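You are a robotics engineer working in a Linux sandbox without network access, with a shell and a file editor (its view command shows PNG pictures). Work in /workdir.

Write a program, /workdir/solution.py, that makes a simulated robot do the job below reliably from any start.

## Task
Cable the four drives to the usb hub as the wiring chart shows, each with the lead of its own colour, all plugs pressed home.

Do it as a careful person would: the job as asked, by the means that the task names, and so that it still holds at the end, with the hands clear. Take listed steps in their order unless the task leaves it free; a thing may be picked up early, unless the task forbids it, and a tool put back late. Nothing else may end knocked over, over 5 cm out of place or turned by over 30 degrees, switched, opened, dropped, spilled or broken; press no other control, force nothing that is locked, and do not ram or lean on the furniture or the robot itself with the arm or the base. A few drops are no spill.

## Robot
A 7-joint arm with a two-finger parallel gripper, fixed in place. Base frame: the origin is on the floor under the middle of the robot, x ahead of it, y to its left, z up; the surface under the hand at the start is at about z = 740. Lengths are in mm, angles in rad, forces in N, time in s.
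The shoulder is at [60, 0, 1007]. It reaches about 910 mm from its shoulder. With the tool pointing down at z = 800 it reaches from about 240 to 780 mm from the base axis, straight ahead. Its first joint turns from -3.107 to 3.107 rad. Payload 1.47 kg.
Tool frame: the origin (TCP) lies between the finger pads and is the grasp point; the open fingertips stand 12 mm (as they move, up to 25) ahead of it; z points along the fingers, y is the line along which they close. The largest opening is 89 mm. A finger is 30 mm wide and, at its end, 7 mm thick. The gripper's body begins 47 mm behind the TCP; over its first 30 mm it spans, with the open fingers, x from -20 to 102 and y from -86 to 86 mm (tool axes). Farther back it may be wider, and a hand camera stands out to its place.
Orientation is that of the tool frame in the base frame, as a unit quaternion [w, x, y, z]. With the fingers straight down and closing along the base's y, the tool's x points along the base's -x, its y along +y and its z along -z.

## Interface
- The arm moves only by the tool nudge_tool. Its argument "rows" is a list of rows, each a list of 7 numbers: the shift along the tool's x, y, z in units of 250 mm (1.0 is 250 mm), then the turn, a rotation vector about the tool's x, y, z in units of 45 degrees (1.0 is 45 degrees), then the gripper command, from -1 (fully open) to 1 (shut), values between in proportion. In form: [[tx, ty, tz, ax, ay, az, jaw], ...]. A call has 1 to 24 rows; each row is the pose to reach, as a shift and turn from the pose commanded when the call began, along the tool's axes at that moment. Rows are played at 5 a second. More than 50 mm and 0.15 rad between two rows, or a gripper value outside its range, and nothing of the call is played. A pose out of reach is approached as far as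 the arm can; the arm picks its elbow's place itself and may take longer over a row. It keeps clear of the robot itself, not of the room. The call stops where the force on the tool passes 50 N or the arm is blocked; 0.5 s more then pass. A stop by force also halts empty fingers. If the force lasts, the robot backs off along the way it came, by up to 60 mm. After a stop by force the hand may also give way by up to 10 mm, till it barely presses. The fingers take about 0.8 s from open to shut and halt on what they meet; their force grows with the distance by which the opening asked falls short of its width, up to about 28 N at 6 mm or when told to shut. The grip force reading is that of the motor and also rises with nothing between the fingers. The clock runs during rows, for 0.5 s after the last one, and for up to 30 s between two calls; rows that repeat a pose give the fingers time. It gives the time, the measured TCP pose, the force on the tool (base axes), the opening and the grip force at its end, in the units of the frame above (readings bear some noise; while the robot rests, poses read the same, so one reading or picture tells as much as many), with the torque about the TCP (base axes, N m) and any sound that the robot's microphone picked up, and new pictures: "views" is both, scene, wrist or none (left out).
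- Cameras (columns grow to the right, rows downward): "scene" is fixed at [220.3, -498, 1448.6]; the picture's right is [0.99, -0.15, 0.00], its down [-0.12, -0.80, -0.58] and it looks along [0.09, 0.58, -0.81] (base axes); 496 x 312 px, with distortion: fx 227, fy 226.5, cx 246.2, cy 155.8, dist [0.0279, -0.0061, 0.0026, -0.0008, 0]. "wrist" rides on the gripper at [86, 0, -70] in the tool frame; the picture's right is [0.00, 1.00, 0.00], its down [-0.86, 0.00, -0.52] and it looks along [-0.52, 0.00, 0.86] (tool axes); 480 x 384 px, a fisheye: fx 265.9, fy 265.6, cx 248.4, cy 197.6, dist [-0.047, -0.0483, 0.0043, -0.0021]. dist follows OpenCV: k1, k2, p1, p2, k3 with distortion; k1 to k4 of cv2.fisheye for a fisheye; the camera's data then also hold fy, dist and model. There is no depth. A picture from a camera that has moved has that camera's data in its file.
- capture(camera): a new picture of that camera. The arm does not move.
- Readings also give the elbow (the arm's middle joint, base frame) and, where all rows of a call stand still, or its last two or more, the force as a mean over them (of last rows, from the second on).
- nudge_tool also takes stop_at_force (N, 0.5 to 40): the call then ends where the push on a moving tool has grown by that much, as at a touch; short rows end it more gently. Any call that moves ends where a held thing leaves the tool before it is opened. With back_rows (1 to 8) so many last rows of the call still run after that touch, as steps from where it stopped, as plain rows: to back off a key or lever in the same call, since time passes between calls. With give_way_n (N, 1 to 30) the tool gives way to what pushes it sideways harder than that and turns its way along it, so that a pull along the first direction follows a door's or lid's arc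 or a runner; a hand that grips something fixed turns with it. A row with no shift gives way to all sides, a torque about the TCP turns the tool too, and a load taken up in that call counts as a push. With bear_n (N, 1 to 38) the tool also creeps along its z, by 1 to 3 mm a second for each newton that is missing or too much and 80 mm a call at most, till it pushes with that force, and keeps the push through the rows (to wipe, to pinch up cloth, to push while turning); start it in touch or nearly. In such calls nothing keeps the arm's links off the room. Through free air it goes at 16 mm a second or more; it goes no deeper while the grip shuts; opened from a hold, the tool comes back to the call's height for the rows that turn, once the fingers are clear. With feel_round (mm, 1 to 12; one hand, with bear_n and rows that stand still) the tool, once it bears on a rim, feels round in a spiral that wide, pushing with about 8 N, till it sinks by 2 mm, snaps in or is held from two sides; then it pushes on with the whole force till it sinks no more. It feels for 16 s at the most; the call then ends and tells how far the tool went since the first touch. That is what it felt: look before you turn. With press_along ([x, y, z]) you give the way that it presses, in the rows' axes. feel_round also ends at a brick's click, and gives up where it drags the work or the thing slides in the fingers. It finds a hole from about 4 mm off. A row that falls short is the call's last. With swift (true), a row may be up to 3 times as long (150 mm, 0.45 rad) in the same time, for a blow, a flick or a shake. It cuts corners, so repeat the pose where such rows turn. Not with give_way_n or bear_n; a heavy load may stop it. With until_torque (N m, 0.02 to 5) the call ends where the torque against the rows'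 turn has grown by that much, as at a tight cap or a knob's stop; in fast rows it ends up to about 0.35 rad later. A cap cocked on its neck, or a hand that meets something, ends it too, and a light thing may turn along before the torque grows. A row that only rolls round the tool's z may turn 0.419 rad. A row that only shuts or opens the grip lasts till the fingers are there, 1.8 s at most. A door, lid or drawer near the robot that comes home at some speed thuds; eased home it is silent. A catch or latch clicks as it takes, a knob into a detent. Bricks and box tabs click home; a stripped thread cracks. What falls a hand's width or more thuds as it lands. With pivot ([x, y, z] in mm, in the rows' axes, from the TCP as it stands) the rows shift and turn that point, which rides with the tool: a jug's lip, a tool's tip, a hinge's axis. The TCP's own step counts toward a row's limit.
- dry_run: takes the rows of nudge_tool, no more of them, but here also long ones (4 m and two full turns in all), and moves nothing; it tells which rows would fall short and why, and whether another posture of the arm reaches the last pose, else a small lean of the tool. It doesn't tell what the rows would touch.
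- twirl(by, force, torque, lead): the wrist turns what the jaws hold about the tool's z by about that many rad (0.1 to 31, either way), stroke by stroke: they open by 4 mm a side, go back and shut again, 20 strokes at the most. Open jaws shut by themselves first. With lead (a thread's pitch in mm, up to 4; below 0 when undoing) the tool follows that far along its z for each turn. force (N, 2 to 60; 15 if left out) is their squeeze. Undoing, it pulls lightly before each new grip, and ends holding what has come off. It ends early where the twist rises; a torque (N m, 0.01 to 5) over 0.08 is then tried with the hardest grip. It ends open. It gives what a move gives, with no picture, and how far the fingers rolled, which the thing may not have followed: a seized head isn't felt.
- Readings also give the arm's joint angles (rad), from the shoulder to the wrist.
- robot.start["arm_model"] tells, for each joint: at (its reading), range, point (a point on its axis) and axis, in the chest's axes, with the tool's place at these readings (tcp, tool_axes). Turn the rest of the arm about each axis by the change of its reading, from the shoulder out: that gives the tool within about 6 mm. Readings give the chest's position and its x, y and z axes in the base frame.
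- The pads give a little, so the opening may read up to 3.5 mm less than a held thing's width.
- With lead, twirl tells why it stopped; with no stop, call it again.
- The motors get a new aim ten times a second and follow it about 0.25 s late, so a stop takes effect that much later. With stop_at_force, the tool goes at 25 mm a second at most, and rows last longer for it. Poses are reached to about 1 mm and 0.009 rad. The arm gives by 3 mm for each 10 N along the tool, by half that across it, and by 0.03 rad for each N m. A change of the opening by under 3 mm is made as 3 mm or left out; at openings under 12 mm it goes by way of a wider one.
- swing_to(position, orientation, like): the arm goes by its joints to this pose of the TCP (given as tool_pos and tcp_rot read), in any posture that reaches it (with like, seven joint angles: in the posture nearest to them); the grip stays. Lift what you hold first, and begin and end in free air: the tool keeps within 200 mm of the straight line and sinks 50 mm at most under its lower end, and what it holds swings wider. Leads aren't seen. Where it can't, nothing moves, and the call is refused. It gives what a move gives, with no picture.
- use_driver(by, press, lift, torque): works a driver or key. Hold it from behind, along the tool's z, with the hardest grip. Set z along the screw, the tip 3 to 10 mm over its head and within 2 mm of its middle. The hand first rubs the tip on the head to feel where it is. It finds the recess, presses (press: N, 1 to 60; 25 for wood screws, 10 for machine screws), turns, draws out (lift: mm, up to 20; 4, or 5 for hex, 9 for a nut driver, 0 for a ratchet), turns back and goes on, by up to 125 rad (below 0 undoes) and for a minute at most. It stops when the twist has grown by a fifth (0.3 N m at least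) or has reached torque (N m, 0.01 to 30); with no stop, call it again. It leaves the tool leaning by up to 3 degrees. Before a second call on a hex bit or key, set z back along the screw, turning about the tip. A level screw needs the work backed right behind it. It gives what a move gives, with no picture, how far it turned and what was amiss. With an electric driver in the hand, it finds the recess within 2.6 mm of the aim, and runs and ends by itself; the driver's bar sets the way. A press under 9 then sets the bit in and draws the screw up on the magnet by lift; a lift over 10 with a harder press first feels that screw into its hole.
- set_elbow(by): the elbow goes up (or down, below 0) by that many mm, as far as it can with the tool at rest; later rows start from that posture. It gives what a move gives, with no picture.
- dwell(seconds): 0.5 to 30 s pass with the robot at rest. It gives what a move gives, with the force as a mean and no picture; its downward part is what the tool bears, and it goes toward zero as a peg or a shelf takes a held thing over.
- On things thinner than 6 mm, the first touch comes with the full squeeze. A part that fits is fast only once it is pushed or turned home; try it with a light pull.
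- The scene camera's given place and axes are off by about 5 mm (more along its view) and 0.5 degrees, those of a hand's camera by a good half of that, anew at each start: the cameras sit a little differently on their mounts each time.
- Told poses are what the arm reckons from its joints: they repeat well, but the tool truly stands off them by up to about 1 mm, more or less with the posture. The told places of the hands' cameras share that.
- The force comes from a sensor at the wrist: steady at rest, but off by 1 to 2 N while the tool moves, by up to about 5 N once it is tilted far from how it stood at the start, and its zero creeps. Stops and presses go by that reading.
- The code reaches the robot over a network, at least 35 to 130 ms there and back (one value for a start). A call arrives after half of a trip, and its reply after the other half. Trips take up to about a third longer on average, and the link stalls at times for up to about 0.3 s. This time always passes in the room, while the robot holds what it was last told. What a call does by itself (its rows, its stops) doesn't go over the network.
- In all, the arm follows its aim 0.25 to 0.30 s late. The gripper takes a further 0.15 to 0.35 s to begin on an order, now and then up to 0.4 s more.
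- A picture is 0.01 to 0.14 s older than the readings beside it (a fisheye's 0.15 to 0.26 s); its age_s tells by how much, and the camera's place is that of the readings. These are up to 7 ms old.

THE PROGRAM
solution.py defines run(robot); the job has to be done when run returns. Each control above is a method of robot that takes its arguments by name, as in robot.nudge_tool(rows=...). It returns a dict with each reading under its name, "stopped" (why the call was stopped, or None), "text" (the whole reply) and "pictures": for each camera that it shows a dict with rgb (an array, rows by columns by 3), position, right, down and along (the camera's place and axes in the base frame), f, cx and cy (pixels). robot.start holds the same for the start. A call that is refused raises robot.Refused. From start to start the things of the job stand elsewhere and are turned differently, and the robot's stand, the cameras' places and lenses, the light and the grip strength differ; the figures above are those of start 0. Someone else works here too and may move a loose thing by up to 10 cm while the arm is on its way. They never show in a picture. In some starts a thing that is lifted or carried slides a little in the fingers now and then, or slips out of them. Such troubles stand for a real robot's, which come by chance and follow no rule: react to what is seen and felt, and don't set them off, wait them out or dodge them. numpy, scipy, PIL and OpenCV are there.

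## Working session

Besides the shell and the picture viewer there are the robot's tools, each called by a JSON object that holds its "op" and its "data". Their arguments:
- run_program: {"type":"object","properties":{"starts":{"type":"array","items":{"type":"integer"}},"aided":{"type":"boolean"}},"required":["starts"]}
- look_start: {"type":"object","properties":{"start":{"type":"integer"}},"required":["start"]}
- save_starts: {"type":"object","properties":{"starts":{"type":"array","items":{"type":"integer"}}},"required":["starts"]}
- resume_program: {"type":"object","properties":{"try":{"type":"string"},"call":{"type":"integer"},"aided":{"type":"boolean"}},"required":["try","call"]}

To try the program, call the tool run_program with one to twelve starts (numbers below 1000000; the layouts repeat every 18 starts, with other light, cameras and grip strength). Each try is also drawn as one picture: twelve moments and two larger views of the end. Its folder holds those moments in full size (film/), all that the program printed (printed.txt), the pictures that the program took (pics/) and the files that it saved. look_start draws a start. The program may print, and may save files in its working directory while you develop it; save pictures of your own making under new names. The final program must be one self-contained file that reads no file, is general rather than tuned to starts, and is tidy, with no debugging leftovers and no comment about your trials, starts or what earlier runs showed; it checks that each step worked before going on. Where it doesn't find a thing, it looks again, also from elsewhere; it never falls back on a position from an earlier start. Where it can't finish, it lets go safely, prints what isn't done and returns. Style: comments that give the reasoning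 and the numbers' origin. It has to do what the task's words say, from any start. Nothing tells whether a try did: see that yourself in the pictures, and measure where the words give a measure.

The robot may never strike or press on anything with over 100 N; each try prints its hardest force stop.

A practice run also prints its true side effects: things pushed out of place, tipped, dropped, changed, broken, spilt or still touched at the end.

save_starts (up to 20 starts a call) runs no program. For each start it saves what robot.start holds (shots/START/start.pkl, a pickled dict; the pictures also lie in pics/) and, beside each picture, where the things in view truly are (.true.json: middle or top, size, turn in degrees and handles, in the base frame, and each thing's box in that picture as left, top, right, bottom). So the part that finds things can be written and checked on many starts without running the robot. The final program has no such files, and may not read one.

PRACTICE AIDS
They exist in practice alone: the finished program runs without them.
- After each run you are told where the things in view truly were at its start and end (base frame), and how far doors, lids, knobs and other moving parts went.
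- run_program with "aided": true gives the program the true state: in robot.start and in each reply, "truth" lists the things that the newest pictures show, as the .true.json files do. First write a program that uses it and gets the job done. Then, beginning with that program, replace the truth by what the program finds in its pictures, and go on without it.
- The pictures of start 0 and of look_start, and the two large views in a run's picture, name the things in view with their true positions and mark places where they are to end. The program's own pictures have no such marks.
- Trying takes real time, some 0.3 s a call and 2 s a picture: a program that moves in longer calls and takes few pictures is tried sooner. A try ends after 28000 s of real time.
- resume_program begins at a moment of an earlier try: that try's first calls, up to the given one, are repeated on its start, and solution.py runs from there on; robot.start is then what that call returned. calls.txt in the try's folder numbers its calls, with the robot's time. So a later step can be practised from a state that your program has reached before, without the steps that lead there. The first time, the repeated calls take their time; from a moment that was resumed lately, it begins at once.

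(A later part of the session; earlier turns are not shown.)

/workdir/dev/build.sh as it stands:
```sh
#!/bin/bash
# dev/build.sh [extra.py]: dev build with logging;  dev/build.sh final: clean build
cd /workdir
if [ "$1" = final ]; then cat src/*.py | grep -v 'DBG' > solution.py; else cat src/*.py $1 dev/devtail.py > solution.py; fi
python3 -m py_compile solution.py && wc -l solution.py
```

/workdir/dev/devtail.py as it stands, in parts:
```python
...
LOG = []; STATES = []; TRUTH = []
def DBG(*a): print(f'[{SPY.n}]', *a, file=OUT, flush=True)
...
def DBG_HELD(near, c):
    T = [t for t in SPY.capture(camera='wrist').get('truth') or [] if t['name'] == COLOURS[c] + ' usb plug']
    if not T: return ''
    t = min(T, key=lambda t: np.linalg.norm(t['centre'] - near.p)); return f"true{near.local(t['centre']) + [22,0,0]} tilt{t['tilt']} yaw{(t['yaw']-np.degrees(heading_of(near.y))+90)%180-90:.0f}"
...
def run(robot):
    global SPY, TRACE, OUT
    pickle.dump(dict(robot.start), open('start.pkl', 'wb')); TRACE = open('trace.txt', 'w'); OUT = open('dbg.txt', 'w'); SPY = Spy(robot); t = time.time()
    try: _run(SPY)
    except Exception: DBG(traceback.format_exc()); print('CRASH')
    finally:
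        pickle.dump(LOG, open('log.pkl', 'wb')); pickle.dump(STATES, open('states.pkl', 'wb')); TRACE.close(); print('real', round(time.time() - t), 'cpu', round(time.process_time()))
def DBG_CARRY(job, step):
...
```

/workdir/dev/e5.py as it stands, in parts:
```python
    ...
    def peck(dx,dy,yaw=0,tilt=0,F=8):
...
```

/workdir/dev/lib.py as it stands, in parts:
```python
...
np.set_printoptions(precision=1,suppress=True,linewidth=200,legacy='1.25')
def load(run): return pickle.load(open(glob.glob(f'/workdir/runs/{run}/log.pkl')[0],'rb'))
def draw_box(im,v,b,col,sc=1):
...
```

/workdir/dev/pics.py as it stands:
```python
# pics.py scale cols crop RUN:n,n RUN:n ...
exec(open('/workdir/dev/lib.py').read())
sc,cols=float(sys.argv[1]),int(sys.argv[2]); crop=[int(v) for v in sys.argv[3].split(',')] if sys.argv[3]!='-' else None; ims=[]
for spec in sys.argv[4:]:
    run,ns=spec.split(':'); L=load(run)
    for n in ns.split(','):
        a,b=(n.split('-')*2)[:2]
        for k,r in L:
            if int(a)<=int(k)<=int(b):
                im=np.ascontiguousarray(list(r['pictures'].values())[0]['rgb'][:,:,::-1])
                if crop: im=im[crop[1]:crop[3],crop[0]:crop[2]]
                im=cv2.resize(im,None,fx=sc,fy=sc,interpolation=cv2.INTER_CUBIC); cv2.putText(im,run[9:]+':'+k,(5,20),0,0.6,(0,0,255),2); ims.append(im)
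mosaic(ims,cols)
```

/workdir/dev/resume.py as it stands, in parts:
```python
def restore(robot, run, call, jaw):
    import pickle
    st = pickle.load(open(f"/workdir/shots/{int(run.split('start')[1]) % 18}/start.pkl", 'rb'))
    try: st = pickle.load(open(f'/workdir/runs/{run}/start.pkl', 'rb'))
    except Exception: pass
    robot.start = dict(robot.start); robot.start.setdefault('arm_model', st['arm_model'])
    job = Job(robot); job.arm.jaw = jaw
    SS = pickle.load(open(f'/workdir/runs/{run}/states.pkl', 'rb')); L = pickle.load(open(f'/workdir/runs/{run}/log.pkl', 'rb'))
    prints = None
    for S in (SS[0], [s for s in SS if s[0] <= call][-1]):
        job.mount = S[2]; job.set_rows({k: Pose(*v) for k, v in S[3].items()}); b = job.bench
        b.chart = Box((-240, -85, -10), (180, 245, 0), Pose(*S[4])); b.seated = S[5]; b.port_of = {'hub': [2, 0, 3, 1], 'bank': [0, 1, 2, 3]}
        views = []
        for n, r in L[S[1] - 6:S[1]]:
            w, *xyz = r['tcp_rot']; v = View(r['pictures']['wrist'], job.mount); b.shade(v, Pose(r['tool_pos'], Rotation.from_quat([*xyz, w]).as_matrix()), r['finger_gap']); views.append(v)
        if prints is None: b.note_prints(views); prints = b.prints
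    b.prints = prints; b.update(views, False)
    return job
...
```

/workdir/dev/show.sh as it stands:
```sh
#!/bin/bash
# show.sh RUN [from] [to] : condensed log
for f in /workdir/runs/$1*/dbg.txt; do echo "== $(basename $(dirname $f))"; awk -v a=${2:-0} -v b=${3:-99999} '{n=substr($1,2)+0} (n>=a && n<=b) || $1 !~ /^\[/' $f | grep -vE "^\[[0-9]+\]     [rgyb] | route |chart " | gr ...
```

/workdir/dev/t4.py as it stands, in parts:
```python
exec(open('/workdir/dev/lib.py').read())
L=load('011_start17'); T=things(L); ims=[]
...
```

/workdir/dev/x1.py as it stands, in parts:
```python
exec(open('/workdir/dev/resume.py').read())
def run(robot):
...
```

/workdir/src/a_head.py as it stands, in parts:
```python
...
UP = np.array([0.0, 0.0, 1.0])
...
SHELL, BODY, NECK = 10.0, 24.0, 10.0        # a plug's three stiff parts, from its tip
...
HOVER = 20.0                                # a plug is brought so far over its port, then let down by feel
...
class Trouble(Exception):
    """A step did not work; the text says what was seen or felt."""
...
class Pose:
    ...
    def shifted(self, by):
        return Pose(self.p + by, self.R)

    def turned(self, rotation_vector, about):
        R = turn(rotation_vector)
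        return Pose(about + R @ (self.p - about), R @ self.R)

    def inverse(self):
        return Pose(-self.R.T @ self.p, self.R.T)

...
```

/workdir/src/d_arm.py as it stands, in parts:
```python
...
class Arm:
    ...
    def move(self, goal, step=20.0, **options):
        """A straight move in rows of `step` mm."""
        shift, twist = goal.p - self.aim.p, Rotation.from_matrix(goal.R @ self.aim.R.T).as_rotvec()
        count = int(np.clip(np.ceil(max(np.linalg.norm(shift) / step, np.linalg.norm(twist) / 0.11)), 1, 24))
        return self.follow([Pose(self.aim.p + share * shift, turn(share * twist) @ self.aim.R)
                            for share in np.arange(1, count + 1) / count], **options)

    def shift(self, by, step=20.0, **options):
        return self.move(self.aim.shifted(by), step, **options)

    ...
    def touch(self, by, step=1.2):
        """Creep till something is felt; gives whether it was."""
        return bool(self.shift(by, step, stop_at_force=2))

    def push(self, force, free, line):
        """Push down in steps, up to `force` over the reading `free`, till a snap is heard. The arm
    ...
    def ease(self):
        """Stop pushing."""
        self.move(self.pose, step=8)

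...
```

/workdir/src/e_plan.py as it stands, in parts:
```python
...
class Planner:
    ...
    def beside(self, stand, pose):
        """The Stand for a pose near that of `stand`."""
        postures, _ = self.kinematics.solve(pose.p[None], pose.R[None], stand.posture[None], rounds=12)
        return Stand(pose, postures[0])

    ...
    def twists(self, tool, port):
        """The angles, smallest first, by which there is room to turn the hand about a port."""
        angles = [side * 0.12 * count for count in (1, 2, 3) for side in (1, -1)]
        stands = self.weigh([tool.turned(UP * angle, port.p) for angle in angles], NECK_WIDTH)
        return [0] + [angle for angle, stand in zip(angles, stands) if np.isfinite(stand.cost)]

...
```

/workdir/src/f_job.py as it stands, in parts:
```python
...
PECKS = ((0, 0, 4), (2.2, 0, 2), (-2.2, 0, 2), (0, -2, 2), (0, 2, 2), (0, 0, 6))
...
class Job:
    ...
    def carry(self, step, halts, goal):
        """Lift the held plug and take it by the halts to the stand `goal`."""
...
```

```bash
cd /workdir && python3 - <<'EOF'
s=open('dev/devtail.py').read()
s=s.replace("""pickle.dump(LOG, open('log.pkl', 'wb')); ""","""[pickle.dump(LOG[k:k + 55], open(f'log_{k // 55:02d}.pkl', 'wb')) for k in range(0, len(LOG), 55)]; """)
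open('dev/devtail.py','w').write(s)
s=open('dev/lib.py').read()
s=s.replace("""def load(run): return pickle.load(open(glob.glob(f'/workdir/runs/{run}/log.pkl')[0],'rb'))""","""def load(run): return [e for f in sorted(glob.glob(f'/workdir/runs/{run}/log*.pkl')) for e in pickle.load(open(f,'rb'))]""")
open('dev/lib.py','w').write(s)
s=open('dev/resume.py').read()
s=s.replace("L = pickle.load(open(f'/workdir/runs/{run}/log.pkl', 'rb'))","import glob; L = [e for f in sorted(glob.glob(f'/workdir/runs/{run}/log*.pkl')) for e in pickle.load(open(f,'rb'))]")
open('dev/resume.py','w').write(s)
EOF
cat > dev/x2.py <<'EOF'
class Job(Job):
    count = 0
    def insert(self, step, halts, held):
        port = self.bench.port(step.colour, step.name); arm = self.arm
        tool = step.goal.pose @ step.hold.plug @ held.inverse()
        self.carry(step, halts, self.planner.beside(step.goal, tool.shifted(UP * HOVER)))
        def note(what):
            DBG('NOTE', step.colour, step.hold, what, DBG_HELD(arm.pose @ held, step.colour))
        note('hover')
        SPY.dwell(seconds=15); note('dwell')
        off = port.y * 16
        def rub(force, twist):
            arm.move(tool.shifted(off + UP * 6), step=4, stop_at_force=4); free = arm.force
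            arm.touch(-UP * 16); p = arm.pose.p
            if force: arm.push(force, free, p)
            if twist: arm.move(arm.aim.turned(UP * twist, port.p + off))
            arm.ease(); arm.shift(UP * 6); arm.move(tool.shifted(UP * HOVER)); note(f'rub{force},{twist}')
        for f, t in ((0, 0), (6, 0), (6, .24), (12, 0), (12, .24), (12, .24), (12, -.24), (12, -.24), (12, -.24), (12, -.24), (12, .24), (12, .24)): rub(f, t)
        Job.count += 1
        for along, across, twisting in PECKS[:3]:
            aim = tool.turned(-port.y * along / 80, port.p).shifted(port.R @ [along, across, 0])
            if self.peck(step.hold, port, aim, self.planner.twists(tool.shifted(-UP * SHELL), port)[:1 + twisting]):
                self.bench.seated.add((step.colour, step.name)); return
        raise Trouble("no")
MOST_STEPS = 3
EOF
dev/build.sh dev/x2.py
```

```text
1908 solution.py
```

{"op": "run_program", "data": {"starts": [0,16], "aided": true}}

```text
start 0: the program ran to its end; ended at 811 s after 549 calls; force stops 0; side effects: none; picture: runs/028_start0/film.png
truly, at the start (base frame, mm): red usb lead middle [381.0, -289.0, 743.0]; red usb plug middle [270.0, -180.0, 744.0], turned -130.0 degrees; red usb plug middle [509.0, -378.0, 744.0], turned -130.0 degrees; yellow usb lead middle [614.0, -19.0, 743.0]; yellow usb plug middle [524.0, 108.0, 744.0], turned -149.0 degrees; yellow usb plug middle [682.0, -159.0, 744.0], turned -149.0 degrees; green usb lead middle [555.0, -93.0, 743.0]; green usb plug middle [447.0, 18.0, 744.0], turned -141.0 degrees; green usb plug middle [644.0, -221.0, 744.0], turned -141.0 degrees; blue usb lead middle [322.0, -333.0, 743.0]; blue usb plug middle [206.0, -229.0, 744.0], turned -127.0 degrees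; blue usb plug middle [453.0, -416.0, 744.0], turned -127.0 degrees; usb hub middle [405.0, -122.0, 764.0], turned -135.0 degrees; drive bank middle [480.0, -233.0, 785.0], turned -139.0 degrees
truly, at the end (base frame, mm): red usb lead middle [381.0, -289.0, 743.0]; red usb plug middle [270.0, -180.0, 744.0], turned -130.0 degrees; red usb plug middle [509.0, -378.0, 744.0], turned -130.0 degrees; yellow usb lead middle [501.0, -128.0, 877.0]; yellow usb plug middle [447.0, -74.0, 801.0], turned 136.0 degrees; yellow usb plug middle [475.0, -195.0, 843.0], turned 131.0 degrees; green usb lead middle [555.0, -93.0, 743.0]; green usb plug middle [644.0, -221.0, 744.0], turned -141.0 degrees; blue usb lead middle [353.0, -186.0, 797.0]; blue usb plug middle [242.0, -270.0, 745.0], turned -48.0 degrees; blue usb plug middle [417.0, -105.0, 801.0], turned -45.0 degrees; power pack middle [297.0, -438.0, 753.0], turned -41.0 degrees; drive bank middle [480.0, -233.0, 785.0], turned -139.0 degrees; brown card box left side middle [191.0, -441.0, 741.0], turned to 0.0 degrees (shut 90.0, open 0.0); brown card box left back ear middle [258.0, -509.0, 741.0], turned to 0.0 degrees (shut 90.0, open 0.0); brown card box left front ear middle [122.0, -372.0, 741.0], turned to -0.0 degrees (shut 90.0, open 0.0)
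truly, parts that move: brown card box left front ear turns from 90 (shut) to 0 (open) degrees: -0 at the start, -0 to -0 on the way, -0 at the end; brown card box left side turns from 90 (shut) to 0 (open) degrees: 0 at the start, 0 to 0 on the way, 0 at the end; brown card box left back ear turns from 90 (shut) to 0 (open) degrees: 0 at the start, 0 to 0 on the way, 0 at the end; door lever turns from 0 (shut) to 40 (open) degrees: -0 at the start, -0 to -0 on the way, -0 at the end; brown card box left lid wing turns from 90 (shut) to 0 (open) degrees: 0 at the start, 0 to 0 on the way, 0 at the end
A view was left out: a pose is out of reach.
Not done: red lead to the hub, red lead to the bank, green lead to the hub, green lead to the bank, blue lead to the bank.
real 1643 cpu 43

start 16: the program ran to its end; ended at 1035 s after 679 calls; force stops 0; side effects: none; picture: runs/028_start16/film.png
truly, at the start (base frame, mm): red usb lead middle [470.0, 30.0, 743.0]; red usb plug middle [315.0, 21.0, 744.0], turned -82.0 degrees; red usb plug middle [622.0, 65.0, 744.0], turned -82.0 degrees; yellow usb lead middle [453.0, 349.0, 743.0]; yellow usb plug middle [299.0, 327.0, 744.0], turned -89.0 degrees; yellow usb plug middle [607.0, 340.0, 744.0], turned -94.0 degrees; green usb lead middle [441.0, 350.0, 744.0]; green usb plug middle [289.0, 370.0, 744.0], turned -98.0 degrees; green usb plug middle [585.0, 296.0, 744.0], turned -104.0 degrees; blue usb lead middle [444.0, -56.0, 743.0]; blue usb plug middle [289.0, -44.0, 744.0], turned -90.0 degrees; blue usb plug middle [599.0, -42.0, 744.0], turned -90.0 degrees; drive bank middle [509.0, 152.0, 785.0], turned -97.0 degrees; usb hub middle [374.0, 157.0, 764.0], turned -92.0 degrees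; wiring chart middle [784.0, 165.0, 873.0], turned -83.0 degrees
truly, at the end (base frame, mm): red usb lead middle [470.0, 30.0, 743.0]; red usb plug middle [622.0, 65.0, 744.0], turned -82.0 degrees; yellow usb lead middle [428.0, 288.0, 792.0]; yellow usb plug middle [390.0, 381.0, 749.0], turned 66.0 degrees; yellow usb plug middle [372.0, 220.0, 801.0], turned 177.0 degrees; green usb lead middle [443.0, 348.0, 743.0]; green usb plug middle [291.0, 355.0, 744.0], turned -93.0 degrees; green usb plug middle [585.0, 296.0, 744.0], turned -104.0 degrees; blue usb lead middle [461.0, -58.0, 754.0]; blue usb plug middle [593.0, -46.0, 755.0], turned -89.0 degrees; usb hub middle [374.0, 157.0, 764.0], turned -92.0 degrees; drive bank middle [509.0, 152.0, 785.0], turned -97.0 degrees
truly, parts that move: brown card box left front ear turns from 90 (shut) to 0 (open) degrees: -0 at the start, -0 to -0 on the way, -0 at the end; brown card box left side turns from 90 (shut) to 0 (open) degrees: 0 at the start, 0 to 0 on the way, 0 at the end; brown card box left back ear turns from 90 (shut) to 0 (open) degrees: 0 at the start, 0 to 0 on the way, 0 at the end; brown card box left lid wing turns from 90 (shut) to 0 (open) degrees: 0 at the start, 0 to 0 on the way, 0 at the end
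Trying again: no.
Trying again: a move ended early (stopped in row 4: the held thing left the tool; the commanded pose is now the measured one).
Not done: red lead to the hub, red lead to the bank, yellow lead to the bank, green lead to the hub, green lead to the bank, blue lead to the hub, blue lead to the bank.
real 1914 cpu 42
```

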